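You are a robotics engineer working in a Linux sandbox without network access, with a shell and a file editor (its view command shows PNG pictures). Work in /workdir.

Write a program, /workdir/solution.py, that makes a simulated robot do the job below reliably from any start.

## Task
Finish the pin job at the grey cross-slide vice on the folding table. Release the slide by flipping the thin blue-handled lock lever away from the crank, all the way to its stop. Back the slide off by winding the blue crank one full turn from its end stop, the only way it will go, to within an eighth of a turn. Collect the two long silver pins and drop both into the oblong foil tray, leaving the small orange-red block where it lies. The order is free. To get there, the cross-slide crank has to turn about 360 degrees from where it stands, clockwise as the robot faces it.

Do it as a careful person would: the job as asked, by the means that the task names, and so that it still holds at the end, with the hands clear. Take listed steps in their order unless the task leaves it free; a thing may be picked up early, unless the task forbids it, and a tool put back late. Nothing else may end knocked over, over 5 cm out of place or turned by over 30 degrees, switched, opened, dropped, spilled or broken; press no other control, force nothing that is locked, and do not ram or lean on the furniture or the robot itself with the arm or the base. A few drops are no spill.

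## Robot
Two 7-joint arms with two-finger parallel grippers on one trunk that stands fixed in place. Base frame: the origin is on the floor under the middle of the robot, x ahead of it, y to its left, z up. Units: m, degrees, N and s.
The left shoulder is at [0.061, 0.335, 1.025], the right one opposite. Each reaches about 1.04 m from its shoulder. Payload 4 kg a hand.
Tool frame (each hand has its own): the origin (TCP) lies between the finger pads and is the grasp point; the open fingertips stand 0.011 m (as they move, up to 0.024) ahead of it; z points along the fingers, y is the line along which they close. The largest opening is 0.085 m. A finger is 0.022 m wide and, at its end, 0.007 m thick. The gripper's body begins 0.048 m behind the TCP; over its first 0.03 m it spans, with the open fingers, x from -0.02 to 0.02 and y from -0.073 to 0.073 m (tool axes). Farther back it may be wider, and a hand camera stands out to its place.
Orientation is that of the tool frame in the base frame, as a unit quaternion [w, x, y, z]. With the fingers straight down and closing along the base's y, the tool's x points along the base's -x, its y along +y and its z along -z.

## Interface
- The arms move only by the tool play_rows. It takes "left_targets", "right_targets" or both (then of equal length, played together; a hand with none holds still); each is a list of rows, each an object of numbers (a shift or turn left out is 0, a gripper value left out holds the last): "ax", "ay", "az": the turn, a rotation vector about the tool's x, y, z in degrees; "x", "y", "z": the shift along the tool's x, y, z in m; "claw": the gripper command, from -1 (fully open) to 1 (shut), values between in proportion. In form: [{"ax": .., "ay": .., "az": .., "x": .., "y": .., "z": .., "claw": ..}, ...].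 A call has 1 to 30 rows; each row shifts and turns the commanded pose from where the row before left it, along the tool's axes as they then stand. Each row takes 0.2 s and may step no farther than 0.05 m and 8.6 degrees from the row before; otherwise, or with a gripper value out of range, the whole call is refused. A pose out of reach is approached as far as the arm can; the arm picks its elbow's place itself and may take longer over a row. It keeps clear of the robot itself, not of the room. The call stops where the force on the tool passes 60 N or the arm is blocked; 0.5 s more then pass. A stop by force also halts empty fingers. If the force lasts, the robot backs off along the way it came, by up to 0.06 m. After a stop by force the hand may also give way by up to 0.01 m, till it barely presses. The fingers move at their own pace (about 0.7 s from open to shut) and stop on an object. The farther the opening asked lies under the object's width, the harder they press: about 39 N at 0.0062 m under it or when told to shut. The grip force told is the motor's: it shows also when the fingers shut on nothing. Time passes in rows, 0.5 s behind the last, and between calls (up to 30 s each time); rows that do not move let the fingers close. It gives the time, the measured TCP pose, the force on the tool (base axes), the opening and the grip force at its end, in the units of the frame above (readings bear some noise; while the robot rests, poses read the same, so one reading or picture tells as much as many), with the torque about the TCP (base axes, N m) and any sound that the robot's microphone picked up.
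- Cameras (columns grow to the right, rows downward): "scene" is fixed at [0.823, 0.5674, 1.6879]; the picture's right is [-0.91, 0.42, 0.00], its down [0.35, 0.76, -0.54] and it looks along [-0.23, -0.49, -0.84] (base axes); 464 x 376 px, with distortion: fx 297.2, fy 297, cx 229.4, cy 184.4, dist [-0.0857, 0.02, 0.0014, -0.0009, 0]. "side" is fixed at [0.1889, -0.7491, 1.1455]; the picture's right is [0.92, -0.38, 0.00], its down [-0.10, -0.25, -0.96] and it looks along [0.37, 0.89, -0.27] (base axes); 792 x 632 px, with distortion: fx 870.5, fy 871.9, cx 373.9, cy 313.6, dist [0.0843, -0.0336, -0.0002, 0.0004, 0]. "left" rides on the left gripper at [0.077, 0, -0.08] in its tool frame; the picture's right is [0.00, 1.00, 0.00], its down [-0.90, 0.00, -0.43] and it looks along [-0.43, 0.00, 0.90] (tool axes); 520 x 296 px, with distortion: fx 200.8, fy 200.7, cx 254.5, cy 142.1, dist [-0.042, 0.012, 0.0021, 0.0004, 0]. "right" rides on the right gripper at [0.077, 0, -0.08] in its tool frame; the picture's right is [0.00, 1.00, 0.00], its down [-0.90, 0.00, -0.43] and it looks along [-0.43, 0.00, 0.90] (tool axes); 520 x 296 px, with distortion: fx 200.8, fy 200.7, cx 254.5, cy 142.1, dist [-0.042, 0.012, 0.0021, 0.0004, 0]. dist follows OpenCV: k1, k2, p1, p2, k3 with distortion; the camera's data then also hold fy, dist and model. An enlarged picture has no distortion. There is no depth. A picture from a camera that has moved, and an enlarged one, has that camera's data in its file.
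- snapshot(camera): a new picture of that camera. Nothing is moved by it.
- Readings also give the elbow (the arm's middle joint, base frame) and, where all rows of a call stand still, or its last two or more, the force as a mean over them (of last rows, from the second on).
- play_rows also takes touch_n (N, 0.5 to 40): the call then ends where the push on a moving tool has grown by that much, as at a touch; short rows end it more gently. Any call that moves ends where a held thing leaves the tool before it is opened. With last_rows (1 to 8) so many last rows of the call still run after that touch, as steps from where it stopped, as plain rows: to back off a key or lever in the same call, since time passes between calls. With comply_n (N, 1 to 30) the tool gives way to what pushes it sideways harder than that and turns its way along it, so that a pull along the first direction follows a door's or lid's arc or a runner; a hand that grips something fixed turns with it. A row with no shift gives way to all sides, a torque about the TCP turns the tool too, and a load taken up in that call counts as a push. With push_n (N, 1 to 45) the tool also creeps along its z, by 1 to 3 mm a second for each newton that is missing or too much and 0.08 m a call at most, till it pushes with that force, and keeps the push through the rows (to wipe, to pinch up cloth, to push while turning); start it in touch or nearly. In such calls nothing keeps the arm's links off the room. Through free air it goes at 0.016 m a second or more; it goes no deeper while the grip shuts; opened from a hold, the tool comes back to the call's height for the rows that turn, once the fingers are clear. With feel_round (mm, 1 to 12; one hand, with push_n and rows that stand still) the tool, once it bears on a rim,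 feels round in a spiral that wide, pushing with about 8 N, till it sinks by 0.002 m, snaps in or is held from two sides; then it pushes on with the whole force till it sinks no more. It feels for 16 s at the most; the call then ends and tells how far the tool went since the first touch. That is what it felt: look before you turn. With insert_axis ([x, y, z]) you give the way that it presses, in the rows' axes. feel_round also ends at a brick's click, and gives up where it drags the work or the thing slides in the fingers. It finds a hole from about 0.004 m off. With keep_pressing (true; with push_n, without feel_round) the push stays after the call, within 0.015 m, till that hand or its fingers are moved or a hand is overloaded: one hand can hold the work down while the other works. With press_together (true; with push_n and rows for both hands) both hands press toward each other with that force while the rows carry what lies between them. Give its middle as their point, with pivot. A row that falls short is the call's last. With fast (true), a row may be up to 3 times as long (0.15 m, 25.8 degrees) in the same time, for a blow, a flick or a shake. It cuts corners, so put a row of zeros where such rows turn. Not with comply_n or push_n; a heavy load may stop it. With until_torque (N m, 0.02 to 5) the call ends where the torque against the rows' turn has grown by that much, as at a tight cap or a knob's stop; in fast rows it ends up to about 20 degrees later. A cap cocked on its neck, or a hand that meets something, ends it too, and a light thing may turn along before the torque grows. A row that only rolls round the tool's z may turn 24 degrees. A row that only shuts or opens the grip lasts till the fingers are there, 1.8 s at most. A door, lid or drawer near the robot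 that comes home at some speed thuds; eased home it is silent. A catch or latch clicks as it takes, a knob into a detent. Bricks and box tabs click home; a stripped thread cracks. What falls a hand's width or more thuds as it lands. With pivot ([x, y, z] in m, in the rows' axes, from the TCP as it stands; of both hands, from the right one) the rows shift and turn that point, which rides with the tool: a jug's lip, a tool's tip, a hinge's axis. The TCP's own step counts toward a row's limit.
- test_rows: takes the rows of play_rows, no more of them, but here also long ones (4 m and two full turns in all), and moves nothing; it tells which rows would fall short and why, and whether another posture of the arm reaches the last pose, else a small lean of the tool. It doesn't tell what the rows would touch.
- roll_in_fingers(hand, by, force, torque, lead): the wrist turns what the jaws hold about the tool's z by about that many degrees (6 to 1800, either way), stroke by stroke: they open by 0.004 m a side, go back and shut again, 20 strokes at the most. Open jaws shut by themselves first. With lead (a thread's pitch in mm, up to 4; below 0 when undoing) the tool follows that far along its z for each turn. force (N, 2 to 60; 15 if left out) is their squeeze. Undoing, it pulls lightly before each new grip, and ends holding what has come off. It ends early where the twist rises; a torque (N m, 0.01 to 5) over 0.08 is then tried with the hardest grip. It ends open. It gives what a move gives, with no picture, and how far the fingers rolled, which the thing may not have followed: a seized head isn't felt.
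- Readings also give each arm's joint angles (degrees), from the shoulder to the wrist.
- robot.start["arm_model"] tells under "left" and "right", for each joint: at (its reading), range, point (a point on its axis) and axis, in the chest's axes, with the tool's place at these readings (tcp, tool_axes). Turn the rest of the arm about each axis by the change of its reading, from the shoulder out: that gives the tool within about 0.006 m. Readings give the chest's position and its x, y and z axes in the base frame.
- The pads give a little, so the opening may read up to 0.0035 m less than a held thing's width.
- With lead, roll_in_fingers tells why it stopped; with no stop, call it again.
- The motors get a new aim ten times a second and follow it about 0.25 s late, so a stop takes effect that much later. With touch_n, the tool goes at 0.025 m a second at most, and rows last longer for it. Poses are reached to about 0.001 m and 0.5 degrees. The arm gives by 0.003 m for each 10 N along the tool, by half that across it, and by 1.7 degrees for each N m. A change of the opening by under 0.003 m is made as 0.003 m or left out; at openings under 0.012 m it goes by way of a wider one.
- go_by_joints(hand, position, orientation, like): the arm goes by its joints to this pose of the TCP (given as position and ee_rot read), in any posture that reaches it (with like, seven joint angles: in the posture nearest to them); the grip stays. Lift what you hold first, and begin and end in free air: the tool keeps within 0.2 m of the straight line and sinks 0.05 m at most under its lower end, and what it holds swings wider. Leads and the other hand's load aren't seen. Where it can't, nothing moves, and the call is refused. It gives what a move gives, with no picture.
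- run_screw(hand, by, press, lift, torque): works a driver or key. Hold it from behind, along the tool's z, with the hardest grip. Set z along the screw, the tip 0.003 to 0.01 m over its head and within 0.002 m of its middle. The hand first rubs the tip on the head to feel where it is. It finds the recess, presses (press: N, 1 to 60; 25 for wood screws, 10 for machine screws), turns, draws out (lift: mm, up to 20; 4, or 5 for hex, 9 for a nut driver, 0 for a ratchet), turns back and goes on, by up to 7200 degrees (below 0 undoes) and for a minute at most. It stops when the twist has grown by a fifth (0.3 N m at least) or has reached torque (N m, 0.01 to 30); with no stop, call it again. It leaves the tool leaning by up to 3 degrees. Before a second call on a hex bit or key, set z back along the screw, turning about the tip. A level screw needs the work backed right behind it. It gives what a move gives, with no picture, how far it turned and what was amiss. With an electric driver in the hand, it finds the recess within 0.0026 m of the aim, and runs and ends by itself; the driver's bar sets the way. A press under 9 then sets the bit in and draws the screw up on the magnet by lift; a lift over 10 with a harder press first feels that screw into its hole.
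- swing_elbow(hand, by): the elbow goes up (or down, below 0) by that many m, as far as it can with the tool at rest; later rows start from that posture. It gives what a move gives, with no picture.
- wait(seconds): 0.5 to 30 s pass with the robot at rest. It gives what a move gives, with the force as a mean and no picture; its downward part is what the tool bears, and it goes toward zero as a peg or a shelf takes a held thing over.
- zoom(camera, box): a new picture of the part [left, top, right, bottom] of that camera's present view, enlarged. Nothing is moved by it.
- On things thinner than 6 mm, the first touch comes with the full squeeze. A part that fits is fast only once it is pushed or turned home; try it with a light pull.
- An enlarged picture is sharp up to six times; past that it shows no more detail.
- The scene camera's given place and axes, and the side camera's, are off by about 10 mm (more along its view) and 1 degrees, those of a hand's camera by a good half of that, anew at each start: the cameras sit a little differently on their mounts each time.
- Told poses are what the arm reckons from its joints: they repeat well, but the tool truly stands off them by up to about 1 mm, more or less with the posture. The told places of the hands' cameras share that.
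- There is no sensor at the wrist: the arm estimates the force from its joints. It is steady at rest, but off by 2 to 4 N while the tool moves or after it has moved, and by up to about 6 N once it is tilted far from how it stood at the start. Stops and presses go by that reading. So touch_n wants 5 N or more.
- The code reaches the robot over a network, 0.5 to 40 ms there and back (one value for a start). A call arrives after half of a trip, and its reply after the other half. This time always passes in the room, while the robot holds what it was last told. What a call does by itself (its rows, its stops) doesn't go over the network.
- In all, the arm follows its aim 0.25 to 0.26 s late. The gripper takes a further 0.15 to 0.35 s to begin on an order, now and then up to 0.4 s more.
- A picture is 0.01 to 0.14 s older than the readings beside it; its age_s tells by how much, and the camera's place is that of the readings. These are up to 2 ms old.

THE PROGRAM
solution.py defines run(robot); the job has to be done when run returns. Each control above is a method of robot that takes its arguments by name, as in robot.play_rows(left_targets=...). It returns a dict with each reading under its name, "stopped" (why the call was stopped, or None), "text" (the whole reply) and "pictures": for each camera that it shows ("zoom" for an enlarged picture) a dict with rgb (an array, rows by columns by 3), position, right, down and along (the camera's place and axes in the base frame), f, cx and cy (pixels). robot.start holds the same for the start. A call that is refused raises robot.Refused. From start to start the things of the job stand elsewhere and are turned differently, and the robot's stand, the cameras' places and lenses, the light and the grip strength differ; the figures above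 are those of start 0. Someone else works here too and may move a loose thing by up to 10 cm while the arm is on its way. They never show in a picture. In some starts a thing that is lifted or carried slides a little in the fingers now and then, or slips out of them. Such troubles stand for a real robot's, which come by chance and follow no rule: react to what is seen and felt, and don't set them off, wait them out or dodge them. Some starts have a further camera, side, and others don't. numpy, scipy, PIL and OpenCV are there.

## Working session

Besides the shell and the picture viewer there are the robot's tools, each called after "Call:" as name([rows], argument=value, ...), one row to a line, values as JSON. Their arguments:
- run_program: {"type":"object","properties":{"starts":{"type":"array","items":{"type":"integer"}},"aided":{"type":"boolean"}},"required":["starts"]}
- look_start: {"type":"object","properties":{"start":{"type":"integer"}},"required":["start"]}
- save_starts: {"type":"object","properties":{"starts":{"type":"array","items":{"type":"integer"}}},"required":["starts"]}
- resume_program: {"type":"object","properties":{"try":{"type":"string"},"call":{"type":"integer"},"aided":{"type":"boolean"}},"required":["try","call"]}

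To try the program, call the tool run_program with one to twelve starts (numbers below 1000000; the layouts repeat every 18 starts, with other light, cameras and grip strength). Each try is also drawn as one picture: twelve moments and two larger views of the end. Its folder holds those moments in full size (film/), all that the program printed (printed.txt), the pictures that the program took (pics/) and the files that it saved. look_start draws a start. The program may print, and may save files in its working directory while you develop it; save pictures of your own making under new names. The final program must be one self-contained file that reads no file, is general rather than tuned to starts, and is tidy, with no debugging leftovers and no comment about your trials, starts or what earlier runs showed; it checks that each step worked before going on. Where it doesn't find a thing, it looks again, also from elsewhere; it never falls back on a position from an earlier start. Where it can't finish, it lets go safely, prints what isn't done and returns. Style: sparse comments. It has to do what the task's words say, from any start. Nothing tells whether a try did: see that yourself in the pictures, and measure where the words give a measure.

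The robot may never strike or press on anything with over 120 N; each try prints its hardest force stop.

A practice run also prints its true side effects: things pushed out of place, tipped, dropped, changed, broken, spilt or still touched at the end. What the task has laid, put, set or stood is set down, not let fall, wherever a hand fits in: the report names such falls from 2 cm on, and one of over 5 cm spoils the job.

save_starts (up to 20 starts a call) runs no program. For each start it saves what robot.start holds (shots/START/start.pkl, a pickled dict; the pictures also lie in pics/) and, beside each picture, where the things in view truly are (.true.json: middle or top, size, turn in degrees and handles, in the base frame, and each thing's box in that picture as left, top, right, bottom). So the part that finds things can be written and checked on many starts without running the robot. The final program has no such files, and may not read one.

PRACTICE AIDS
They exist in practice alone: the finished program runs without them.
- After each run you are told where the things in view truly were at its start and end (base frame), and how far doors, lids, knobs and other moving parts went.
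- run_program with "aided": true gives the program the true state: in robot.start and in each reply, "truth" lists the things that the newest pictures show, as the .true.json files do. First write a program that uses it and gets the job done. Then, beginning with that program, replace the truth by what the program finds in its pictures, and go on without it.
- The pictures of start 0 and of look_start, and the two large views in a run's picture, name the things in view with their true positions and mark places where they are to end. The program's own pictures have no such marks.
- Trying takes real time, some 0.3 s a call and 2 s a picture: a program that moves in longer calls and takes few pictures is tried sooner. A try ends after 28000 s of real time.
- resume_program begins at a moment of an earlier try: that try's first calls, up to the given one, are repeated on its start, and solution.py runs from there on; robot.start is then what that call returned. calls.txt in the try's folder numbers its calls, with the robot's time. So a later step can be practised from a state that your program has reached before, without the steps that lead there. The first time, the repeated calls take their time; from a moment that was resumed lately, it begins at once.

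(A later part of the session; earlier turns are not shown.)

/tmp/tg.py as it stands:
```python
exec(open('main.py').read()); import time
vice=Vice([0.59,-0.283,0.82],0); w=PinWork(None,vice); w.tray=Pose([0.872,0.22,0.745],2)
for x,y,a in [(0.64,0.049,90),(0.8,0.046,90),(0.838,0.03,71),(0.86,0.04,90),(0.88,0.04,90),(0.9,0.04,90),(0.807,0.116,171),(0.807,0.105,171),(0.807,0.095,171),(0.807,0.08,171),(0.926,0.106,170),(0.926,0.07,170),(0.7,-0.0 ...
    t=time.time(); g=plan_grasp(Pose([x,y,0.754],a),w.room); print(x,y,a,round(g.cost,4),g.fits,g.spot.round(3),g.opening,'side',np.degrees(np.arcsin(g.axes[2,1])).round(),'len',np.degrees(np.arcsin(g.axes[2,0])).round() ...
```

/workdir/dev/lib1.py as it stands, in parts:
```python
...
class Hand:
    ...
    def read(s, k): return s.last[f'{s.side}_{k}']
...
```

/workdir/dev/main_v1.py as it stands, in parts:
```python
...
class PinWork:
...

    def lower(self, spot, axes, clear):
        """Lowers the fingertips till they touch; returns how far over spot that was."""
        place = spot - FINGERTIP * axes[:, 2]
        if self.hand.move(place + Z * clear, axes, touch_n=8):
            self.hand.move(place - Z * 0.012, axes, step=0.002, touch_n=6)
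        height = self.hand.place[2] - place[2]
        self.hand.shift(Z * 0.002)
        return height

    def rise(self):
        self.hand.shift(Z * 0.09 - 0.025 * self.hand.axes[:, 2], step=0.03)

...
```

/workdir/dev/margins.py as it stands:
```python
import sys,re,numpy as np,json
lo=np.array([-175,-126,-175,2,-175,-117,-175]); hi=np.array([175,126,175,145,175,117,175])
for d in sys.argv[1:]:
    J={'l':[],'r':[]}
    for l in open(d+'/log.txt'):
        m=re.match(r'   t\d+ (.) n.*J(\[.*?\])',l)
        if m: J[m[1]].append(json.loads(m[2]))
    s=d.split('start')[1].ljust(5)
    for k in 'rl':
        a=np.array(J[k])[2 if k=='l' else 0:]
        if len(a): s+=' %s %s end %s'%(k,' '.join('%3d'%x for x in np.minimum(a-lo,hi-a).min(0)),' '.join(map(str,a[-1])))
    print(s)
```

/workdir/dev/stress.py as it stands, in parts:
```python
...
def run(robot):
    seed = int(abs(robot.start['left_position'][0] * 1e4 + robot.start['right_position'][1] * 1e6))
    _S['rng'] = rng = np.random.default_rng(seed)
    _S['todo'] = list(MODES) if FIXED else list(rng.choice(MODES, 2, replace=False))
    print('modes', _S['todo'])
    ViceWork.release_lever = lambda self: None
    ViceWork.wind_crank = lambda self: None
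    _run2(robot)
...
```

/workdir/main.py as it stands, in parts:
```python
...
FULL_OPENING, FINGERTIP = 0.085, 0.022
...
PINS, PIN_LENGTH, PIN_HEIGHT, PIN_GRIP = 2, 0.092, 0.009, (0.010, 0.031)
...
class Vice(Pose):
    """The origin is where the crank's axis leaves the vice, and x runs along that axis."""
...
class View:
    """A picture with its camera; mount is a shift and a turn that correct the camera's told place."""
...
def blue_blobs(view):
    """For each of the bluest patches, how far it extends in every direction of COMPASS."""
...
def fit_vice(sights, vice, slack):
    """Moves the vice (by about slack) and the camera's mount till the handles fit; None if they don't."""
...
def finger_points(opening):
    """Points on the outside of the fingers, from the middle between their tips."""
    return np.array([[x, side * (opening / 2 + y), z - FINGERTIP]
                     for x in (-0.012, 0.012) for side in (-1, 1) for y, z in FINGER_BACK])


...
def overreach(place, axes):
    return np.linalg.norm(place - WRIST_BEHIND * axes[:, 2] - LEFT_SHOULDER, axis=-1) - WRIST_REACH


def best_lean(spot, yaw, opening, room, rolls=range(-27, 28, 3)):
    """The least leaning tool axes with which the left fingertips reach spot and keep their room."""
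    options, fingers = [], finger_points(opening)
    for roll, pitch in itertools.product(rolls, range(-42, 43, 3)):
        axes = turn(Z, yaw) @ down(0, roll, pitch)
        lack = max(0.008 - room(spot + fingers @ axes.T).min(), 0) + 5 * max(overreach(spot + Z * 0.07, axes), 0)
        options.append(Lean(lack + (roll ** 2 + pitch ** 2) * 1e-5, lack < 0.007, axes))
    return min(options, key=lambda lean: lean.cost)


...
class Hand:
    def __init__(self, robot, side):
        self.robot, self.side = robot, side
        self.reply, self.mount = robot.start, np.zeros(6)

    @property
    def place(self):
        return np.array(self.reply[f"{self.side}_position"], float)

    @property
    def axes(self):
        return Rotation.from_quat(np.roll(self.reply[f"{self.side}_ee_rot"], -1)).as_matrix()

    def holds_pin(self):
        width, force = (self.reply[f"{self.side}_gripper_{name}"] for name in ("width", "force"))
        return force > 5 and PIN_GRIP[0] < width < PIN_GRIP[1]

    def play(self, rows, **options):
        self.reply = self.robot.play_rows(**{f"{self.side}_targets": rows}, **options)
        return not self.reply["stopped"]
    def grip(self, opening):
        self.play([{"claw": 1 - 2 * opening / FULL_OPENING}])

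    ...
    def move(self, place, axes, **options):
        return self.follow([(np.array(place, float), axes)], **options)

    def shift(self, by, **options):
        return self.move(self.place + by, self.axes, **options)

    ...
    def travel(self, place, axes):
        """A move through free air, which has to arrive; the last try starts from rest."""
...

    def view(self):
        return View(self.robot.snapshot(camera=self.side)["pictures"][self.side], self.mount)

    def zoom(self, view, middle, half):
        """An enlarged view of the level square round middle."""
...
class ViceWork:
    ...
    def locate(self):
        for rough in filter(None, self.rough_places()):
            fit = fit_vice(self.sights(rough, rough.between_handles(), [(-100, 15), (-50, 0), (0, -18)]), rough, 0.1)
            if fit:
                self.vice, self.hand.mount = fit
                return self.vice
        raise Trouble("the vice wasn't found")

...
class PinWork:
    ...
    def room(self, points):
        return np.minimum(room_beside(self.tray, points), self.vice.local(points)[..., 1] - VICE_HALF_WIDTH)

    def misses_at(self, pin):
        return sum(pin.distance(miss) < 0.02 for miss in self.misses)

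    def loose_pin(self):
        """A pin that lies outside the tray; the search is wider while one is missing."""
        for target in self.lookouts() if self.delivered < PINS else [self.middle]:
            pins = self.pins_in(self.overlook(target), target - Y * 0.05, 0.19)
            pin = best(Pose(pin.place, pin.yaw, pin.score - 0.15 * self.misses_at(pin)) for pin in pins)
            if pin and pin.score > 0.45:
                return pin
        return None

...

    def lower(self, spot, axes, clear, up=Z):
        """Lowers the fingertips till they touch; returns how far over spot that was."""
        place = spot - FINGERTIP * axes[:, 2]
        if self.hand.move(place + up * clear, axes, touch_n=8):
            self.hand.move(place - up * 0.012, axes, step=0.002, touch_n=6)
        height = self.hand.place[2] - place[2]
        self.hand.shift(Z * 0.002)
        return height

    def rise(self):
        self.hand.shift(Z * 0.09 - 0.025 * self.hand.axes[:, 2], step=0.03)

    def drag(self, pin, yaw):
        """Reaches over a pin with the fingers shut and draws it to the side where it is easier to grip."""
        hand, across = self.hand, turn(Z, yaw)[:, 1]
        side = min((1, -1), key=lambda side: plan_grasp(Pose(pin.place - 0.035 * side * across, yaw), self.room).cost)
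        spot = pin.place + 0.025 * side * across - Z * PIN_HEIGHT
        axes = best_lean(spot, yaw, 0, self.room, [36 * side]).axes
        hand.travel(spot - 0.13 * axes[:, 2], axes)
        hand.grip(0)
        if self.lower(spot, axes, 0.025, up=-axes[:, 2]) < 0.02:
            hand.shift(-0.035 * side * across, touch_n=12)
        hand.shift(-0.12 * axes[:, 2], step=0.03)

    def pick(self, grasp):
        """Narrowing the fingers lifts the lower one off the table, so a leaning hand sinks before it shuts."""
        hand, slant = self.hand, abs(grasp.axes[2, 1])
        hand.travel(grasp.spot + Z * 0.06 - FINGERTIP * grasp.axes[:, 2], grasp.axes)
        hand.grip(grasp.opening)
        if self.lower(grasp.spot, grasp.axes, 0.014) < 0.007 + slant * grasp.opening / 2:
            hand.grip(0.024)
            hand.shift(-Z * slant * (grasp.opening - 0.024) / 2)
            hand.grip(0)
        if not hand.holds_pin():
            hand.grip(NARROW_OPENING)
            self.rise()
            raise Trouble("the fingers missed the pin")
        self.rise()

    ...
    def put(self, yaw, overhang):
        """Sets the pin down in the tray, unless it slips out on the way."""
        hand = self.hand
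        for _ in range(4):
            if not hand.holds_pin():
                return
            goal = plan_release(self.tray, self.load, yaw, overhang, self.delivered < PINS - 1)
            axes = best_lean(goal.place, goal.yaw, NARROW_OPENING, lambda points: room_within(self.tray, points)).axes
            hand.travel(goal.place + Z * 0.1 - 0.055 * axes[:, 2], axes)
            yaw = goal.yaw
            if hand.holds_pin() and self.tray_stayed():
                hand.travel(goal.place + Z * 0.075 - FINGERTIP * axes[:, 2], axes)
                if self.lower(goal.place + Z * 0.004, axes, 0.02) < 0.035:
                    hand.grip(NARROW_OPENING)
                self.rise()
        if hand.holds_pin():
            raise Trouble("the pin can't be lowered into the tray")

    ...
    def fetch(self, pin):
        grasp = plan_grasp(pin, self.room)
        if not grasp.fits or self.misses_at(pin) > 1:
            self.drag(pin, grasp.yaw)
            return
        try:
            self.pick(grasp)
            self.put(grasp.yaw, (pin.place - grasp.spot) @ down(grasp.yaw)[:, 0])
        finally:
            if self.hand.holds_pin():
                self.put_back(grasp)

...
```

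Call:
run_program(starts=[2,6,26,28,29,33,37,3], aided=true)

```text
start 2: the program ran to its end; ended at 29 s after 31 calls; force stops 0; side effects: none; picture: runs/013_start2/film.png
truly, at the start (base frame, m): cross-slide lock lever middle [0.552, -0.149, 0.8], turned to 50.0 degrees (shut 0.0, open 50.0); cross-slide crank middle [0.48, -0.263, 0.82], turned to 0.0 degrees (shut 0.0, open 2160.0); pedal pivot pin middle [0.59, 0.099, 0.755], turned 180.0 degrees; foil pan middle [0.652, 0.301, 0.77], turned 20.0 degrees; pedal pivot pin middle [0.75, 0.096, 0.755], turned 180.0 degrees; steel offcut middle [0.622, 0.311, 0.756], turned 30.0 degrees
truly, at the end (base frame, m): cross-slide lock lever middle [0.552, -0.149, 0.8], turned to 50.0 degrees (shut 0.0, open 50.0); cross-slide crank middle [0.48, -0.263, 0.82], turned to 0.0 degrees (shut 0.0, open 2160.0); pedal pivot pin middle [0.59, 0.099, 0.755], turned 180.0 degrees; foil pan middle [0.652, 0.301, 0.77], turned 20.0 degrees; pedal pivot pin middle [0.75, 0.096, 0.755], turned 180.0 degrees; steel offcut middle [0.622, 0.311, 0.756], turned 30.0 degrees
truly, parts that move: cross-slide lock lever turns from 0 (shut) to 50 (open) degrees: 50 at the start, 50 to 50 on the way, 50 at the end; cross-slide crank turns from 0 (shut) to 2160 (open) degrees: 0 at the start, 0 to 0 on the way, 0 at the end; vice slide slides from 0 (shut) to 30 (open) mm: 0 at the start, 0 to 0 on the way, 0 at the end

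start 6: the program ran to its end; ended at 29 s after 31 calls; force stops 0; side effects: none; picture: runs/013_start6/film.png
truly, at the start (base frame, m): cross-slide lock lever middle [0.552, -0.099, 0.8], turned to 50.0 degrees (shut 0.0, open 50.0); cross-slide crank middle [0.48, -0.213, 0.82], turned to 0.0 degrees (shut 0.0, open 2160.0); pedal pivot pin middle [0.59, 0.149, 0.755], turned 180.0 degrees; foil pan middle [0.697, 0.343, 0.77], turned -95.0 degrees; pedal pivot pin middle [0.75, 0.146, 0.755], turned 180.0 degrees; vice slide middle [0.741, -0.183, 0.827], slid to 0.0 (shut 0.0, open 0.03)
truly, at the end (base frame, m): cross-slide lock lever middle [0.552, -0.099, 0.8], turned to 50.0 degrees (shut 0.0, open 50.0); cross-slide crank middle [0.48, -0.213, 0.82], turned to 0.0 degrees (shut 0.0, open 2160.0); pedal pivot pin middle [0.59, 0.149, 0.755], turned 180.0 degrees; foil pan middle [0.697, 0.343, 0.77], turned -95.0 degrees; pedal pivot pin middle [0.75, 0.146, 0.755], turned 180.0 degrees
truly, parts that move: cross-slide lock lever turns from 0 (shut) to 50 (open) degrees: 50 at the start, 50 to 50 on the way, 50 at the end; cross-slide crank turns from 0 (shut) to 2160 (open) degrees: 0 at the start, 0 to 0 on the way, 0 at the end; vice slide slides from 0 (shut) to 30 (open) mm: 0 at the start, 0 to 0 on the way, 0 at the end

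start 26: the program ran to its end; ended at 32 s after 31 calls; force stops 0; side effects: none; picture: runs/013_start26/film.png
truly, at the start (base frame, m): cross-slide lock lever middle [0.552, -0.099, 0.8], turned to 50.0 degrees (shut 0.0, open 50.0); cross-slide crank middle [0.48, -0.213, 0.82], turned to 0.0 degrees (shut 0.0, open 2160.0); pedal pivot pin middle [0.59, 0.149, 0.755], turned 180.0 degrees; foil pan middle [0.794, 0.342, 0.77], turned -22.0 degrees; pedal pivot pin middle [0.75, 0.146, 0.755], turned 180.0 degrees
truly, at the end (base frame, m): cross-slide lock lever middle [0.552, -0.099, 0.8], turned to 50.0 degrees (shut 0.0, open 50.0); cross-slide crank middle [0.48, -0.213, 0.82], turned to 0.0 degrees (shut 0.0, open 2160.0); pedal pivot pin middle [0.59, 0.149, 0.755], turned 180.0 degrees; foil pan middle [0.794, 0.342, 0.77], turned -22.0 degrees; pedal pivot pin middle [0.75, 0.146, 0.755], turned 180.0 degrees
truly, parts that move: cross-slide lock lever turns from 0 (shut) to 50 (open) degrees: 50 at the start, 50 to 50 on the way, 50 at the end; cross-slide crank turns from 0 (shut) to 2160 (open) degrees: 0 at the start, 0 to 0 on the way, 0 at the end; vice slide slides from 0 (shut) to 30 (open) mm: 0 at the start, 0 to 0 on the way, 0 at the end

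start 28: the program ran to its end; ended at 28 s after 31 calls; force stops 0; side effects: none; picture: runs/013_start28/film.png
truly, at the start (base frame, m): cross-slide lock lever middle [0.552, -0.149, 0.8], turned to 50.0 degrees (shut 0.0, open 50.0); cross-slide crank middle [0.48, -0.263, 0.82], turned to 0.0 degrees (shut 0.0, open 2160.0); pedal pivot pin middle [0.59, 0.099, 0.755], turned 180.0 degrees; foil pan middle [0.639, 0.256, 0.77], turned -179.0 degrees; pedal pivot pin middle [0.75, 0.096, 0.755], turned 180.0 degrees; vice slide middle [0.741, -0.233, 0.827], slid to 0.0 (shut 0.0, open 0.03)
truly, at the end (base frame, m): cross-slide lock lever middle [0.552, -0.149, 0.8], turned to 50.0 degrees (shut 0.0, open 50.0); cross-slide crank middle [0.48, -0.263, 0.82], turned to 0.0 degrees (shut 0.0, open 2160.0); pedal pivot pin middle [0.59, 0.099, 0.755], turned 180.0 degrees; foil pan middle [0.639, 0.256, 0.77], turned -179.0 degrees; pedal pivot pin middle [0.75, 0.096, 0.755], turned 180.0 degrees
truly, parts that move: cross-slide lock lever turns from 0 (shut) to 50 (open) degrees: 50 at the start, 50 to 50 on the way, 50 at the end; cross-slide crank turns from 0 (shut) to 2160 (open) degrees: 0 at the start, 0 to 0 on the way, 0 at the end; vice slide slides from 0 (shut) to 30 (open) mm: 0 at the start, 0 to 0 on the way, 0 at the end

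start 29: the program ran to its end; ended at 30 s after 31 calls; force stops 0; side effects: none; picture: runs/013_start29/film.png
truly, at the start (base frame, m): cross-slide lock lever middle [0.552, -0.149, 0.8], turned to 50.0 degrees (shut 0.0, open 50.0); cross-slide crank middle [0.48, -0.263, 0.82], turned to 0.0 degrees (shut 0.0, open 2160.0); pedal pivot pin middle [0.59, 0.099, 0.755], turned 180.0 degrees; foil pan middle [0.821, 0.274, 0.77], turned -6.0 degrees; pedal pivot pin middle [0.75, 0.096, 0.755], turned 180.0 degrees
truly, at the end (base frame, m): cross-slide lock lever middle [0.552, -0.149, 0.8], turned to 50.0 degrees (shut 0.0, open 50.0); cross-slide crank middle [0.48, -0.263, 0.82], turned to 0.0 degrees (shut 0.0, open 2160.0); pedal pivot pin middle [0.59, 0.099, 0.755], turned 180.0 degrees; foil pan middle [0.821, 0.274, 0.77], turned -6.0 degrees; pedal pivot pin middle [0.75, 0.096, 0.755], turned 180.0 degrees
truly, parts that move: cross-slide lock lever turns from 0 (shut) to 50 (open) degrees: 50 at the start, 50 to 50 on the way, 50 at the end; cross-slide crank turns from 0 (shut) to 2160 (open) degrees: 0 at the start, 0 to 0 on the way, 0 at the end; vice slide slides from 0 (shut) to 30 (open) mm: 0 at the start, 0 to 0 on the way, 0 at the end

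start 33: the program ran to its end; ended at 32 s after 31 calls; force stops 0; side effects: none; picture: runs/013_start33/film.png
truly, at the start (base frame, m): cross-slide lock lever middle [0.552, -0.149, 0.8], turned to 50.0 degrees (shut 0.0, open 50.0); cross-slide crank middle [0.48, -0.263, 0.82], turned to 0.0 degrees (shut 0.0, open 2160.0); pedal pivot pin middle [0.59, 0.099, 0.755], turned 180.0 degrees; foil pan middle [0.77, 0.28, 0.77], turned 21.0 degrees; pedal pivot pin middle [0.75, 0.096, 0.755], turned 180.0 degrees
truly, at the end (base frame, m): cross-slide lock lever middle [0.552, -0.149, 0.8], turned to 50.0 degrees (shut 0.0, open 50.0); cross-slide crank middle [0.48, -0.263, 0.82], turned to 0.0 degrees (shut 0.0, open 2160.0); pedal pivot pin middle [0.59, 0.099, 0.755], turned 180.0 degrees; foil pan middle [0.77, 0.28, 0.77], turned 21.0 degrees; pedal pivot pin middle [0.75, 0.096, 0.755], turned 180.0 degrees
truly, parts that move: cross-slide lock lever turns from 0 (shut) to 50 (open) degrees: 50 at the start, 50 to 50 on the way, 50 at the end; cross-slide crank turns from 0 (shut) to 2160 (open) degrees: 0 at the start, 0 to 0 on the way, 0 at the end; vice slide slides from 0 (shut) to 30 (open) mm: 0 at the start, 0 to 0 on the way, 0 at the end

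start 37: the program ran to its end; ended at 30 s after 31 calls; force stops 0; side effects: none; picture: runs/013_start37/film.png
truly, at the start (base frame, m): cross-slide lock lever middle [0.602, -0.099, 0.8], turned to 50.0 degrees (shut 0.0, open 50.0); cross-slide crank middle [0.53, -0.213, 0.82], turned to 0.0 degrees (shut 0.0, open 2160.0); pedal pivot pin middle [0.64, 0.149, 0.755], turned 180.0 degrees; foil pan middle [0.709, 0.307, 0.77], turned -6.0 degrees; pedal pivot pin middle [0.8, 0.146, 0.755], turned 180.0 degrees; vice slide middle [0.791, -0.183, 0.827], slid to 0.0 (shut 0.0, open 0.03)
truly, at the end (base frame, m): cross-slide lock lever middle [0.602, -0.099, 0.8], turned to 50.0 degrees (shut 0.0, open 50.0); cross-slide crank middle [0.53, -0.213, 0.82], turned to 0.0 degrees (shut 0.0, open 2160.0); pedal pivot pin middle [0.64, 0.149, 0.755], turned 180.0 degrees; foil pan middle [0.709, 0.307, 0.77], turned -6.0 degrees; pedal pivot pin middle [0.8, 0.146, 0.755], turned 180.0 degrees; steel offcut middle [0.686, 0.329, 0.756], turned 4.0 degrees
truly, parts that move: cross-slide lock lever turns from 0 (shut) to 50 (open) degrees: 50 at the start, 50 to 50 on the way, 50 at the end; cross-slide crank turns from 0 (shut) to 2160 (open) degrees: 0 at the start, 0 to 0 on the way, 0 at the end; vice slide slides from 0 (shut) to 30 (open) mm: 0 at the start, 0 to 0 on the way, 0 at the end

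start 3: the program ran to its end; ended at 28 s after 31 calls; force stops 0; side effects: none; picture: runs/013_start3/film.png
truly, at the start (base frame, m): cross-slide lock lever middle [0.602, -0.199, 0.8], turned to 50.0 degrees (shut 0.0, open 50.0); cross-slide crank middle [0.53, -0.313, 0.82], turned to 0.0 degrees (shut 0.0, open 2160.0); pedal pivot pin middle [0.64, 0.049, 0.755], turned 180.0 degrees; foil pan middle [0.865, 0.215, 0.77], turned -1.0 degrees; pedal pivot pin middle [0.8, 0.046, 0.755], turned 180.0 degrees
truly, at the end (base frame, m): cross-slide lock lever middle [0.602, -0.199, 0.8], turned to 50.0 degrees (shut 0.0, open 50.0); cross-slide crank middle [0.53, -0.313, 0.82], turned to 0.0 degrees (shut 0.0, open 2160.0); pedal pivot pin middle [0.64, 0.049, 0.755], turned 180.0 degrees; foil pan middle [0.865, 0.215, 0.77], turned -1.0 degrees; pedal pivot pin middle [0.8, 0.046, 0.755], turned 180.0 degrees
truly, parts that move: cross-slide lock lever turns from 0 (shut) to 50 (open) degrees: 50 at the start, 50 to 50 on the way, 50 at the end; cross-slide crank turns from 0 (shut) to 2160 (open) degrees: 0 at the start, 0 to 0 on the way, 0 at the end; vice slide slides from 0 (shut) to 30 (open) mm: 0 at the start, 0 to 0 on the way, 0 at the end
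```

```bash
cd /workdir && cat > /tmp/tv3.py <<'P'
exec(open('main.py').read()); import pickle,glob
D={d[-7:]:pickle.load(open(d+'/views.pkl','rb')) for d in sorted(glob.glob('runs/013_*'))}
for k,(p,y,out) in list(D.items())[:2]:
    print(k,[np.round(j).astype(int).tolist() for *_,j in out])
    print('  settle', [(round(1000*np.linalg.norm(np.array(a['position'])-b['position']),1), round(float(np.hypot(*cv2.phaseCorrelate(a['rgb'][:200].mean(2),b['rgb'][:200].mean(2))[0])),2)) for a,b,_ in out])
for sub in [(0,3,4),(1,3,5),(1,2,5),(1,2,3,5),(1,2,5,6),range(7)]:
  for w in (0,1):
    E=[]
    for k,(p,y,out) in D.items():
        S=[(View(out[i][w]),blue_blobs(View(out[i][w]))) for i in sub]; f=fit_vice(S,Vice(p,y),0.1)
        if not f: E.append([99]*4); continue
        q=f[0].place; true=np.array([0.54 if q[0]<0.565 else 0.59, -0.183-0.05*round((-0.183-q[1])/0.05),0.82]); E.append([*(1000*(q-true)),f[0].score])
    E=np.array(E); print(list(sub),w,'z',E[:,2].round(1).tolist(),'rms',np.sqrt((E[:,:3]**2).mean(0)).round(1),'score',E[:,3].min().round(2))
P
python /tmp/tv3.py
```

```text
_start2 [[-45, 26, -53, 110, 8, 45, 70], [-64, 41, -60, 110, 2, 44, 88], [-8, 4, -33, 139, 61, 17, 25], [-22, 25, -48, 103, 26, 55, 94], [3, 37, -49, 91, 46, 78, 118], [20, 46, -41, 81, 52, 92, 112], [-25, 16, -54, 93, 17, 71, 119]]
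  settle [(np.float64(0.7), 0.44), (np.float64(0.6), 0.43), (np.float64(0.1), 0.18), (np.float64(0.2), 0.39), (np.float64(0.2), 0.38), (np.float64(0.4), 0.17), (np.float64(0.5), 0.65)]
start26 [[-37, 23, -53, 111, 8, 44, 61], [-58, 38, -62, 114, 1, 39, 81], [13, 6, -26, 135, 59, 26, 15], [-13, 26, -48, 100, 28, 58, 85], [11, 40, -48, 83, 46, 83, 113], [26, 50, -41, 70, 51, 98, 112], [-17, 19, -56, 90, 21, 74, 108]]
  settle [(np.float64(0.4), 0.76), (np.float64(0.4), 0.17), (np.float64(0.2), 0.34), (np.float64(0.9), 1.13), (np.float64(0.5), 0.06), (np.float64(0.5), 0.3), (np.float64(0.8), 0.89)]
[0, 3, 4] 0 z [-0.0, -5.4, 1.7, 5.1, -3.1, -3.0, -0.1, 0.1] rms [1.2 0.7 3.1] score -0.65
[0, 3, 4] 1 z [-1.9, -2.3, -1.3, -0.8, -2.1, -2.2, 0.5, 0.0] rms [0.7 0.5 1.6] score -0.52
[1, 3, 5] 0 z [-0.1, -2.5, 0.0, 3.4, -0.2, -1.7, 0.9, 0.5] rms [1.1 0.8 1.7] score -0.62
[1, 3, 5] 1 z [-0.1, -0.5, -0.1, -0.1, -0.6, -0.6, 0.6, -0.4] rms [0.6 0.6 0.4] score -0.54
[1, 2, 5] 0 z [0.6, 0.8, 1.4, 0.4, 0.8, 0.6, 0.4, 0.9] rms [0.4 0.9 0.8] score -0.58
[1, 2, 5] 1 z [0.9, 0.9, 0.7, 0.9, 0.6, 1.2, 0.7, 0.5] rms [0.5 0.6 0.8] score -0.57
[1, 2, 3, 5] 0 z [0.6, 0.8, 1.3, 0.3, 0.8, 0.6, 0.3, 0.9] rms [0.4 0.8 0.8] score -0.64
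[1, 2, 3, 5] 1 z [0.9, 0.9, 0.7, 0.9, 0.6, 1.2, 0.7, 0.5] rms [0.5 0.6 0.8] score -0.57
[1, 2, 5, 6] 0 z [0.5, 0.7, 1.4, 0.4, 0.7, 0.5, 0.3, 0.8] rms [0.4 0.9 0.7] score -0.59
[1, 2, 5, 6] 1 z [1.0, 1.0, 0.8, 0.8, 0.6, 1.1, 0.7, 0.5] rms [0.5 0.6 0.8] score -0.55
[0, 1, 2, 3, 4, 5, 6] 0 z [0.6, 0.6, 0.8, 0.3, 0.6, 0.3, 0.2, 0.9] rms [0.6 0.6 0.6] score -0.62
[0, 1, 2, 3, 4, 5, 6] 1 z [1.0, 0.9, 0.7, 0.9, 0.6, 1.1, 0.7, 0.5] rms [0.5 0.6 0.8] score -0.55
```

```bash
cd /workdir && grep -v "pic \|find_" runs/012_start2/log.txt | grep -B8 -m1 "^drag RAISED" | cut -c1-260; python - <<'P'
s=open('main.py').read()
def rep(a,b):
    global s
    assert s.count(a)==1,(s.count(a),a)
    s=s.replace(a,b)
rep('[(-100, 15), (-50, 0), (0, -18)]','[(-100, 32), (-50, 0), (0, -32)]')
rep('''    def view(self):
        return View(''','''    def view(self):
        """A picture taken once the arm has settled."""
        self.reply = self.robot.wait(seconds=0.5)
        return View(''')
rep('''    def holds_pin(self):
        width, force = (self.reply[f"{self.side}_gripper_{name}"] for name in ("width", "force"))
        return force > 5 and PIN_GRIP[0] < width < PIN_GRIP[1]
''','''    @property
    def opening(self):
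        return self.reply[f"{self.side}_gripper_width"]

    def holds_pin(self):
        return self.reply[f"{self.side}_gripper_force"] > 5 and PIN_GRIP[0] < self.opening < PIN_GRIP[1]
''')
a=s.index('    def lower(self'); b=s.index('    def rise')
s=s[:a]+'''    def lower(self, spot, axes, clear):
        """Lowers the fingertips till they touch; returns how far over spot their lowest corner then was."""
        hand = self.hand
        place = spot - FINGERTIP * axes[:, 2] - Z * min(finger_points(hand.opening) @ axes[2])
        if hand.move(place + Z * clear, axes, touch_n=8):
            hand.move(place - Z * 0.014, axes, step=0.002, touch_n=6)
        height = hand.place[2] - place[2]
        hand.shift(Z * 0.002)
        return height

'''+s[b:]
rep('''        spot = pin.place + 0.025 * side * across - Z * PIN_HEIGHT
''','''        spot = pin.place + 0.028 * side * across - Z * PIN_HEIGHT
''')
rep('''        hand.travel(spot - 0.13 * axes[:, 2], axes)
        hand.grip(0)
        if self.lower(spot, axes, 0.025, up=-axes[:, 2]) < 0.02:
            hand.shift(-0.035 * side * across, touch_n=12)
        hand.shift(-0.12 * axes[:, 2], step=0.03)
''','''        hand.travel(spot + Z * 0.025 - 0.1 * axes[:, 2], axes)
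        hand.grip(0)
        if self.lower(spot, axes, 0.018) < 0.02:
            hand.shift(-0.04 * side * across, touch_n=12)
        self.rise()
''')
rep('''grasp.axes, 0.014) < 0.007 + slant * grasp.opening / 2:''','''grasp.axes, 0.012) < 0.012:''')
rep('''self.lower(grasp.spot, grasp.axes, 0.014)
''','''self.lower(grasp.spot, grasp.axes, 0.012)
''')
rep('axes, 0.02) < 0.035:','axes, 0.018) < 0.032:')
rep('pin.score - 0.15 * self.misses_at(pin)','pin.score - 0.1 * self.misses_at(pin)')
rep('''        if not grasp.fits or self.misses_at(pin) > 1:
            self.drag(pin, grasp.yaw)
            return
''','''        if not grasp.fits or self.misses_at(pin) == 2:
            self.drag(pin, grasp.yaw)
            self.misses.append(pin)
            return
''')
open('main.py','w').write(s)
P
```

```text
plan_grasp -> (0.01215 False [0.666, 0.198, 0.738] 200.5 z[-0.1, 0.13, -0.99] 0.03) [0.3s]
plan_grasp -> (0.04501 False [0.654, 0.23, 0.738] 200.5 z[-0.14, 0.38, -0.91] 0.045) [0.3s]
plan_grasp -> (-0.00531 True [0.679, 0.165, 0.738] 200.5 z[-0.07, 0.19, -0.98] 0.045) [0.3s]
   t108 l n4 [0.6799, 0.1567, 0.8596] F[-1, -1, 1] w0.0852 J[24, 80, 13, 2, 8, 114, -38]  
   t109 l n2 [0.6796, 0.1568, 0.8591] F[-1, -1, 1] w0.0852 J[24, 80, 13, 2, 8, 114, -38]  
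   t114 l n4 [0.6772, 0.1581, 0.8924] F[-1, 0, -3] w0.0852 J[24, 78, -8, 1, 29, 116, -37]  
   t121 l n0 [0.42, 0.3996, 1.1] REST J[-13, 7, -3, 88, 0, 84, 71] 
   t124 l n12 [0.6641, 0.1603, 0.8574] F[-2, -1, 0] w0.0852 J[30, 79, 29, 9, 0, 113, -34]  
drag RAISED Trouble("the left hand didn't get where it was sent")
```

```bash
cd /workdir && python - <<'P'
s=open('main.py').read()
def rep(a,b):
    global s
    assert s.count(a)==1,(s.count(a),a)
    s=s.replace(a,b)
rep('''        lack = max(0.008 - room(spot + fingers @ axes.T).min(), 0) + 5 * max(overreach(spot + Z * 0.07, axes), 0)
''','''        stretch = overreach(spot + [Z * 0.07, -0.14 * axes[:, 2]], axes).max()
        lack = max(0.008 - room(spot + fingers @ axes.T).min(), 0) + 5 * max(stretch, 0)
''')
open('main.py','w').write(s)
P
python /tmp/tg.py; (cat main.py dev/debug.py; echo "MODES=['wall','far']; FIXED=True"; cat dev/stress.py) > solution.py; python -c "import solution"
```

```text
0.64 0.049 90 -0.0067 True [0.64  0.049 0.745] 0.045 side 0.0 len -0.0 0.3
0.8 0.046 90 -0.0041 True [0.8   0.046 0.745] 0.045 side -15.0 len 6.0 0.3
0.838 0.03 71 -0.001 True [0.838 0.03  0.745] 0.045 side -24.0 len -0.0 0.3
0.86 0.04 90 0.0009 True [0.86  0.04  0.745] 0.045 side -27.0 len 5.0 0.3
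0.88 0.04 90 0.005 True [0.88  0.04  0.745] 0.045 side -27.0 len 19.0 0.3
0.9 0.04 90 0.0687 False [0.9   0.064 0.745] 0.045 side -27.0 len 21.0 0.3
0.807 0.116 171 0.0198 False [0.807 0.116 0.745] 0.03 side -9.0 len 15.0 0.3
0.807 0.105 171 0.0101 False [0.807 0.105 0.745] 0.03 side -12.0 len 18.0 0.3
0.807 0.095 171 0.005 True [0.807 0.095 0.745] 0.03 side -18.0 len 17.0 0.3
0.807 0.08 171 -0.0004 True [0.807 0.08  0.745] 0.03 side -9.0 len 18.0 0.3
0.926 0.106 170 0.027 False [0.902 0.11  0.745] 0.03 side -15.0 len 32.0 0.3
0.926 0.07 170 0.0123 True [0.914 0.072 0.745] 0.045 side -12.0 len 38.0 0.3
0.7 -0.07 0 0.0012 True [ 0.7   -0.07   0.745] 0.03 side 21.0 len -0.0 0.3
0.7 -0.06 90 -0.006 True [ 0.7   -0.06   0.745] 0.045 side -6.0 len 6.0 0.3
```

Call:
run_program(starts=[3,0,1,2,7], aided=true)

```text
start 3: the program ran to its end; ended at 280 s after 204 calls; force stops 0; side effects: none; picture: runs/014_start3/film.png
truly, at the start (base frame, m): cross-slide lock lever middle [0.602, -0.199, 0.8], turned to 50.0 degrees (shut 0.0, open 50.0); cross-slide crank middle [0.53, -0.313, 0.82], turned to 0.0 degrees (shut 0.0, open 2160.0); pedal pivot pin middle [0.64, 0.049, 0.755], turned 180.0 degrees; foil pan middle [0.865, 0.215, 0.77], turned -1.0 degrees; pedal pivot pin middle [0.8, 0.046, 0.755], turned 180.0 degrees
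truly, at the end (base frame, m): cross-slide lock lever middle [0.602, -0.199, 0.8], turned to 50.0 degrees (shut 0.0, open 50.0); cross-slide crank middle [0.53, -0.313, 0.82], turned to 0.0 degrees (shut 0.0, open 2160.0); pedal pivot pin middle [0.854, 0.196, 0.759], turned 102.0 degrees; foil pan middle [0.872, 0.227, 0.77], turned -3.0 degrees; pedal pivot pin middle [0.933, 0.225, 0.759], turned -2.0 degrees
truly, parts that move: cross-slide lock lever turns from 0 (shut) to 50 (open) degrees: 50 at the start, 50 to 50 on the way, 50 at the end; cross-slide crank turns from 0 (shut) to 2160 (open) degrees: 0 at the start, 0 to 0 on the way, 0 at the end; vice slide slides from 0 (shut) to 30 (open) mm: 0 at the start, 0 to 0 on the way, 0 at the end
modes ['wall', 'far']
Done: lever at its stop, crank turned by 0 degrees, both pins in the tray.

start 0: the program ran to its end; ended at 248 s after 183 calls; force stops 0; side effects: none; picture: runs/014_start0/film.png
truly, at the start (base frame, m): cross-slide lock lever middle [0.602, -0.149, 0.8], turned to 50.0 degrees (shut 0.0, open 50.0); cross-slide crank middle [0.53, -0.263, 0.82], turned to 0.0 degrees (shut 0.0, open 2160.0); pedal pivot pin middle [0.64, 0.099, 0.755], turned 180.0 degrees; foil pan middle [0.777, 0.286, 0.77], turned 163.0 degrees; pedal pivot pin middle [0.8, 0.096, 0.755], turned 180.0 degrees
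truly, at the end (base frame, m): cross-slide lock lever middle [0.602, -0.149, 0.8], turned to 50.0 degrees (shut 0.0, open 50.0); cross-slide crank middle [0.53, -0.263, 0.82], turned to 0.0 degrees (shut 0.0, open 2160.0); pedal pivot pin middle [0.8, 0.316, 0.759], turned -115.0 degrees; foil pan middle [0.779, 0.29, 0.77], turned 162.0 degrees; pedal pivot pin middle [0.73, 0.308, 0.759], turned 8.0 degrees
truly, parts that move: cross-slide lock lever turns from 0 (shut) to 50 (open) degrees: 50 at the start, 50 to 50 on the way, 50 at the end; cross-slide crank turns from 0 (shut) to 2160 (open) degrees: 0 at the start, 0 to 0 on the way, 0 at the end; vice slide slides from 0 (shut) to 30 (open) mm: 0 at the start, 0 to 0 on the way, 0 at the end
modes ['wall', 'far']
Done: lever at its stop, crank turned by 0 degrees, both pins in the tray.

start 1: the program ran to its end; ended at 347 s after 250 calls; force stops 0; side effects: none; picture: runs/014_start1/film.png
truly, at the start (base frame, m): cross-slide lock lever middle [0.602, -0.099, 0.8], turned to 50.0 degrees (shut 0.0, open 50.0); cross-slide crank middle [0.53, -0.213, 0.82], turned to 0.0 degrees (shut 0.0, open 2160.0); pedal pivot pin middle [0.64, 0.149, 0.755], turned 180.0 degrees; foil pan middle [0.709, 0.307, 0.77], turned -6.0 degrees; pedal pivot pin middle [0.8, 0.146, 0.755], turned 180.0 degrees; steel offcut middle [0.686, 0.329, 0.756], turned 4.0 degrees
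truly, at the end (base frame, m): cross-slide lock lever middle [0.602, -0.099, 0.8], turned to 50.0 degrees (shut 0.0, open 50.0); cross-slide crank middle [0.53, -0.213, 0.82], turned to 0.0 degrees (shut 0.0, open 2160.0); pedal pivot pin middle [0.683, 0.277, 0.759], turned 99.0 degrees; foil pan middle [0.71, 0.308, 0.77], turned -5.0 degrees; pedal pivot pin middle [0.762, 0.306, 0.759], turned -165.0 degrees; steel offcut middle [0.687, 0.33, 0.756], turned 4.0 degrees
truly, parts that move: cross-slide lock lever turns from 0 (shut) to 50 (open) degrees: 50 at the start, 50 to 50 on the way, 50 at the end; cross-slide crank turns from 0 (shut) to 2160 (open) degrees: 0 at the start, 0 to 0 on the way, 0 at the end; vice slide slides from 0 (shut) to 30 (open) mm: 0 at the start, 0 to 0 on the way, 0 at the end
modes ['wall', 'far']
Done: lever at its stop, crank turned by 0 degrees, both pins in the tray.

start 2: the program ran to its end; ended at 339 s after 252 calls; force stops 0; side effects: none; picture: runs/014_start2/film.png
truly, at the start (base frame, m): cross-slide lock lever middle [0.552, -0.149, 0.8], turned to 50.0 degrees (shut 0.0, open 50.0); cross-slide crank middle [0.48, -0.263, 0.82], turned to 0.0 degrees (shut 0.0, open 2160.0); pedal pivot pin middle [0.59, 0.099, 0.755], turned 180.0 degrees; foil pan middle [0.652, 0.301, 0.77], turned 20.0 degrees; pedal pivot pin middle [0.75, 0.096, 0.755], turned 180.0 degrees; steel offcut middle [0.622, 0.311, 0.756], turned 30.0 degrees
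truly, at the end (base frame, m): cross-slide lock lever middle [0.552, -0.149, 0.8], turned to 50.0 degrees (shut 0.0, open 50.0); cross-slide crank middle [0.48, -0.263, 0.82], turned to 0.0 degrees (shut 0.0, open 2160.0); pedal pivot pin middle [0.642, 0.283, 0.759], turned -67.0 degrees; foil pan middle [0.65, 0.315, 0.77], turned 21.0 degrees; pedal pivot pin middle [0.698, 0.336, 0.759], turned -140.0 degrees; steel offcut middle [0.62, 0.325, 0.756], turned 31.0 degrees
truly, parts that move: cross-slide lock lever turns from 0 (shut) to 50 (open) degrees: 50 at the start, 50 to 50 on the way, 50 at the end; cross-slide crank turns from 0 (shut) to 2160 (open) degrees: 0 at the start, 0 to 0 on the way, 0 at the end; vice slide slides from 0 (shut) to 30 (open) mm: 0 at the start, 0 to 0 on the way, 0 at the end
modes ['wall', 'far']
Done: lever at its stop, crank turned by 0 degrees, both pins in the tray.

start 7: the program ran to its end; ended at 282 s after 206 calls; force stops 0; side effects: none; picture: runs/014_start7/film.png
truly, at the start (base frame, m): cross-slide lock lever middle [0.552, -0.099, 0.8], turned to 50.0 degrees (shut 0.0, open 50.0); cross-slide crank middle [0.48, -0.213, 0.82], turned to 0.0 degrees (shut 0.0, open 2160.0); pedal pivot pin middle [0.59, 0.149, 0.755], turned 180.0 degrees; foil pan middle [0.815, 0.358, 0.77], turned -5.0 degrees; pedal pivot pin middle [0.75, 0.146, 0.755], turned 180.0 degrees; vice slide middle [0.741, -0.183, 0.827], slid to 0.0 (shut 0.0, open 0.03)
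truly, at the end (base frame, m): cross-slide lock lever middle [0.552, -0.099, 0.8], turned to 50.0 degrees (shut 0.0, open 50.0); cross-slide crank middle [0.48, -0.213, 0.82], turned to 0.0 degrees (shut 0.0, open 2160.0); pedal pivot pin middle [0.795, 0.321, 0.759], turned -101.0 degrees; foil pan middle [0.819, 0.368, 0.77], turned -5.0 degrees; pedal pivot pin middle [0.874, 0.367, 0.759], turned -174.0 degrees
truly, parts that move: cross-slide lock lever turns from 0 (shut) to 50 (open) degrees: 50 at the start, 50 to 50 on the way, 50 at the end; cross-slide crank turns from 0 (shut) to 2160 (open) degrees: 0 at the start, 0 to 0 on the way, 0 at the end; vice slide slides from 0 (shut) to 30 (open) mm: 0 at the start, 0 to 0 on the way, 0 at the end
modes ['wall', 'far']
Done: lever at its stop, crank turned by 0 degrees, both pins in the tray.
```

```bash
cd /workdir && dev/brief.sh runs/014_start{3,1,2,7} | sed "s/RAISED Trouble//g; s/close_look ('no pin lies there')/NOPIN/g; s/w=0.0/w/g; s/{stopped in row . (left hand): the held thing left the tool[^}]*}/SLIP/g; s/ -> None//g" | cut -c1-220; python dev/margins.py runs/014_*; (cat main.py dev/debug.py; echo "MODES=['pinfar','pinlate','tray','overtray','vice','transit']; FIXED=False"; sed 's/rng.choice(MODES, 2, replace=False)/rng.choice(MODES, 3, replace=False)/' dev/stress.py) > solution.py; python -c "import solution"
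```

```text
== runs/014_start3

 S(864,213|-1|0.69) L576 d0 #8((641,46|88|0.97) (798,44|92|0.86)) #10((640,45|91|0.96)) low-1w453 pick w161 STRESS RAISED wall 
 S(864,215|-1|0.69) L576 d0 #14((797,46|92|0.93) (818,102|9|0.67)) #16((796,40|90|0.74) (818,100|32|0.72)) low-2w449 SLIP pick w 
 S(864,215|-1|0.69) L573 d0 #20((815,43|91|0.76) (810,105|-1|0.62)) #22((813,37|89|0.78) (810,112|10|0.77) (803,91|114|0.64)) low-2w453 pick w156 STRESS RAISED far 
 S(864,215|-1|0.69) L586 d0 #26((899,11|89|0.92) (810,106|-0|0.72)) #28((899,13|93|0.92) (816,113|2|0.81)) low-2w drag w 
 S(864,215|-1|0.69) L563 d0 #32((858,7|105|0.99) (810,106|-1|0.71)) #34((857,8|105|0.99) (810,112|9|0.86)) low-2w453 pick w156 low1w156 
 S(864,215|-1|0.69) L1279 d1 #39((810,106|-1|0.74)) #41((818,111|2|0.86)) low-2w drag w 
 S(871,225|-3|0.70) L1374 d1 #45((825,75|33|0.92)) #47((827,80|37|0.90)) low-2w449 pick w161 low2w161 
 S(870,227|-3|0.69) L1991 d2 #52()
== runs/014_start1

 S(709,307|-5|0.70) L522 d0 #8((800,146|94|0.89) (644,152|89|0.73)) #10((796,141|90|0.85)) low-1w452 pick w156 STRESS RAISED wall 
 S(711,307|-5|0.71) L538 d0 #14((645,152|91|0.84) (690,194|173|0.66)) #16((639,143|93|0.79) (688,201|159|0.78) (653,190|54|0.66)) low-1w448 pick w156 STRESS RAISED far 
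 S(709,307|-5|0.71) L537 d0 #20((908,116|89|0.73) (693,194|171|0.68)) #22((907,115|99|0.86)) low-2w452 SLIP pick w 
 S(709,307|-5|0.70) L540 d0 #26((906,115|91|0.86) (695,194|171|0.67)) #28((905,115|104|0.87)) low-1w452 SLIP pick ('the fingers missed the pin') 
 S(709,307|-5|0.71) L550 d0 #32((906,115|93|0.79) (694,194|171|0.71)) #34((696,195|167|0.87) (696,204|174|0.53)) low2w drag w 
 S(711,309|-5|0.70) L559 d0 #38((688,156|166|0.97) (907,114|93|0.86)) #40((687,154|166|0.99)) low-0w448 pick w156 low2w156 
 S(711,309|-5|0.69) L1090 d1 #45((907,114|93|0.87)) #47((906,113|105|0.90)) low-2w448 SLIP pick ('the fingers missed the pin') 
 S(711,309|-5|0.69) L1093 d1 #51((909,114|94|0.80)) #53((908,113|107|0.84)) low7w drag w 
 S(711,309|-5|0.69) L1078 d1 #57((879,100|115|0.98)) #59((876,100|114|1.00)) low-2w452 pick w156 low11w156 
 S(711,309|-5|0.69) L1571 d2 #64()
== runs/014_start2

 S(652,301|21|0.69) L469 d0 #8((750,95|90|0.97) (594,100|92|0.91)) #10((750,92|89|0.96)) low-1w452 pick w156 STRESS RAISED wall 
 S(652,301|21|0.70) L470 d0 #14((594,98|89|0.93) (665,191|21|0.76)) #16((591,95|92|0.96) (686,192|1|0.77)) low-0w452 pick w16 STRESS RAISED far 
 S(652,301|21|0.70) L481 d0 #20((665,191|21|0.77)) #22((666,195|22|0.82)) low36w drag w 
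 S(652,304|21|0.70) L518 d0 #26((662,191|20|0.82)) #28((670,198|22|0.83)) low35w drag w 
 S(652,307|22|0.70) L505 d0 #32((665,194|22|0.82)) #34((668,198|24|0.85)) low3w drag w 
 S(650,315|22|0.71) L563 d0 #38((679,160|24|0.99)) #40((682,161|24|0.94)) low-0w452 pick w156 low2w156 
 S(650,315|22|0.69) L1364 d1 #45() #47((906,54|34|0.89)) #49((909,55|34|0.88)) low-1w449 SLIP pick w 
 S(650,315|22|0.69) L1322 d1 #53() #55((906,24|43|0.95)) #57((908,22|41|0.95)) low-0w drag w 
 S(650,315|22|0.69) L1365 d1 #61() #63((882,51|31|0.84)) #65((884,51|31|0.83)) low-1w452 pick w156 low11w156 
 S(649,315|22|0.68) L1855 d2 #70()
== runs/014_start7

 S(817,358|-5|0.71) L643 d0 #8((752,145|91|0.99) (597,147|88|0.94)) #10((750,141|90|0.95) (872,252|12|0.52)) low-2w453 pick w155 STRESS RAISED wall 
 S(817,358|-4|0.71) L589 d0 #14((596,147|88|0.96) (766,254|-4|0.84)) #16((591,145|91|0.96)) low-2w453 SLIP pick w 
 S(817,358|-5|0.71) L617 d0 #20((614,147|93|0.96) (763,254|-5|0.84)) #22((608,144|94|0.96)) low-2w453 pick w155 STRESS RAISED far 
 S(817,358|-5|0.72) L595 d0 #26((768,254|-5|0.85)) #28((775,255|-3|0.84)) low33w drag w 
 S(820,362|-4|0.72) L721 d0 #32((769,256|-4|0.87)) #34((775,255|-1|0.86) (764,260|-3|0.45)) low-2w drag w 
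 S(820,368|-4|0.72) L719 d0 #38((771,215|-1|0.99)) #40((771,213|-2|0.99)) low-2w453 pick w155 low-0w155 
 S(822,368|-4|0.71) L1347 d1 #45() #47((895,110|101|0.72) (903,121|73|0.55)) #49((892,111|104|0.80) (902,122|69|0.69)) low-2w45 pick w155 low21w155 
 S(822,368|-4|0.70) L1765 d2 #54()
0     r 111  76 102  44 120  14  49 end -64 19 -73 87 18 87 126 l 141  50 139  16 149  29  90 end -14 7 -3 89 0 84 70
1     r 111  72 102  43 120  11  49 end -64 19 -72 87 18 87 126 l 140  50 142  23 151  29  86 end -11 7 0 89 0 84 72
2     r 111  79 102  35 121  16  49 end -64 20 -73 87 19 87 126 l 126  46 141  24 149  15  84 end -14 8 -4 88 1 84 70
3     r 111  78 102  47 118  19  49 end -64 19 -72 87 18 87 126 l 132  42 138  18 150  33  86 end -13 8 -2 88 0 84 71
7     r 111  77 102  34 122  12  49 end -64 19 -72 87 18 87 126 l 148  51 147  16 143  26  97 end -15 8 -5 88 0 84 71
```

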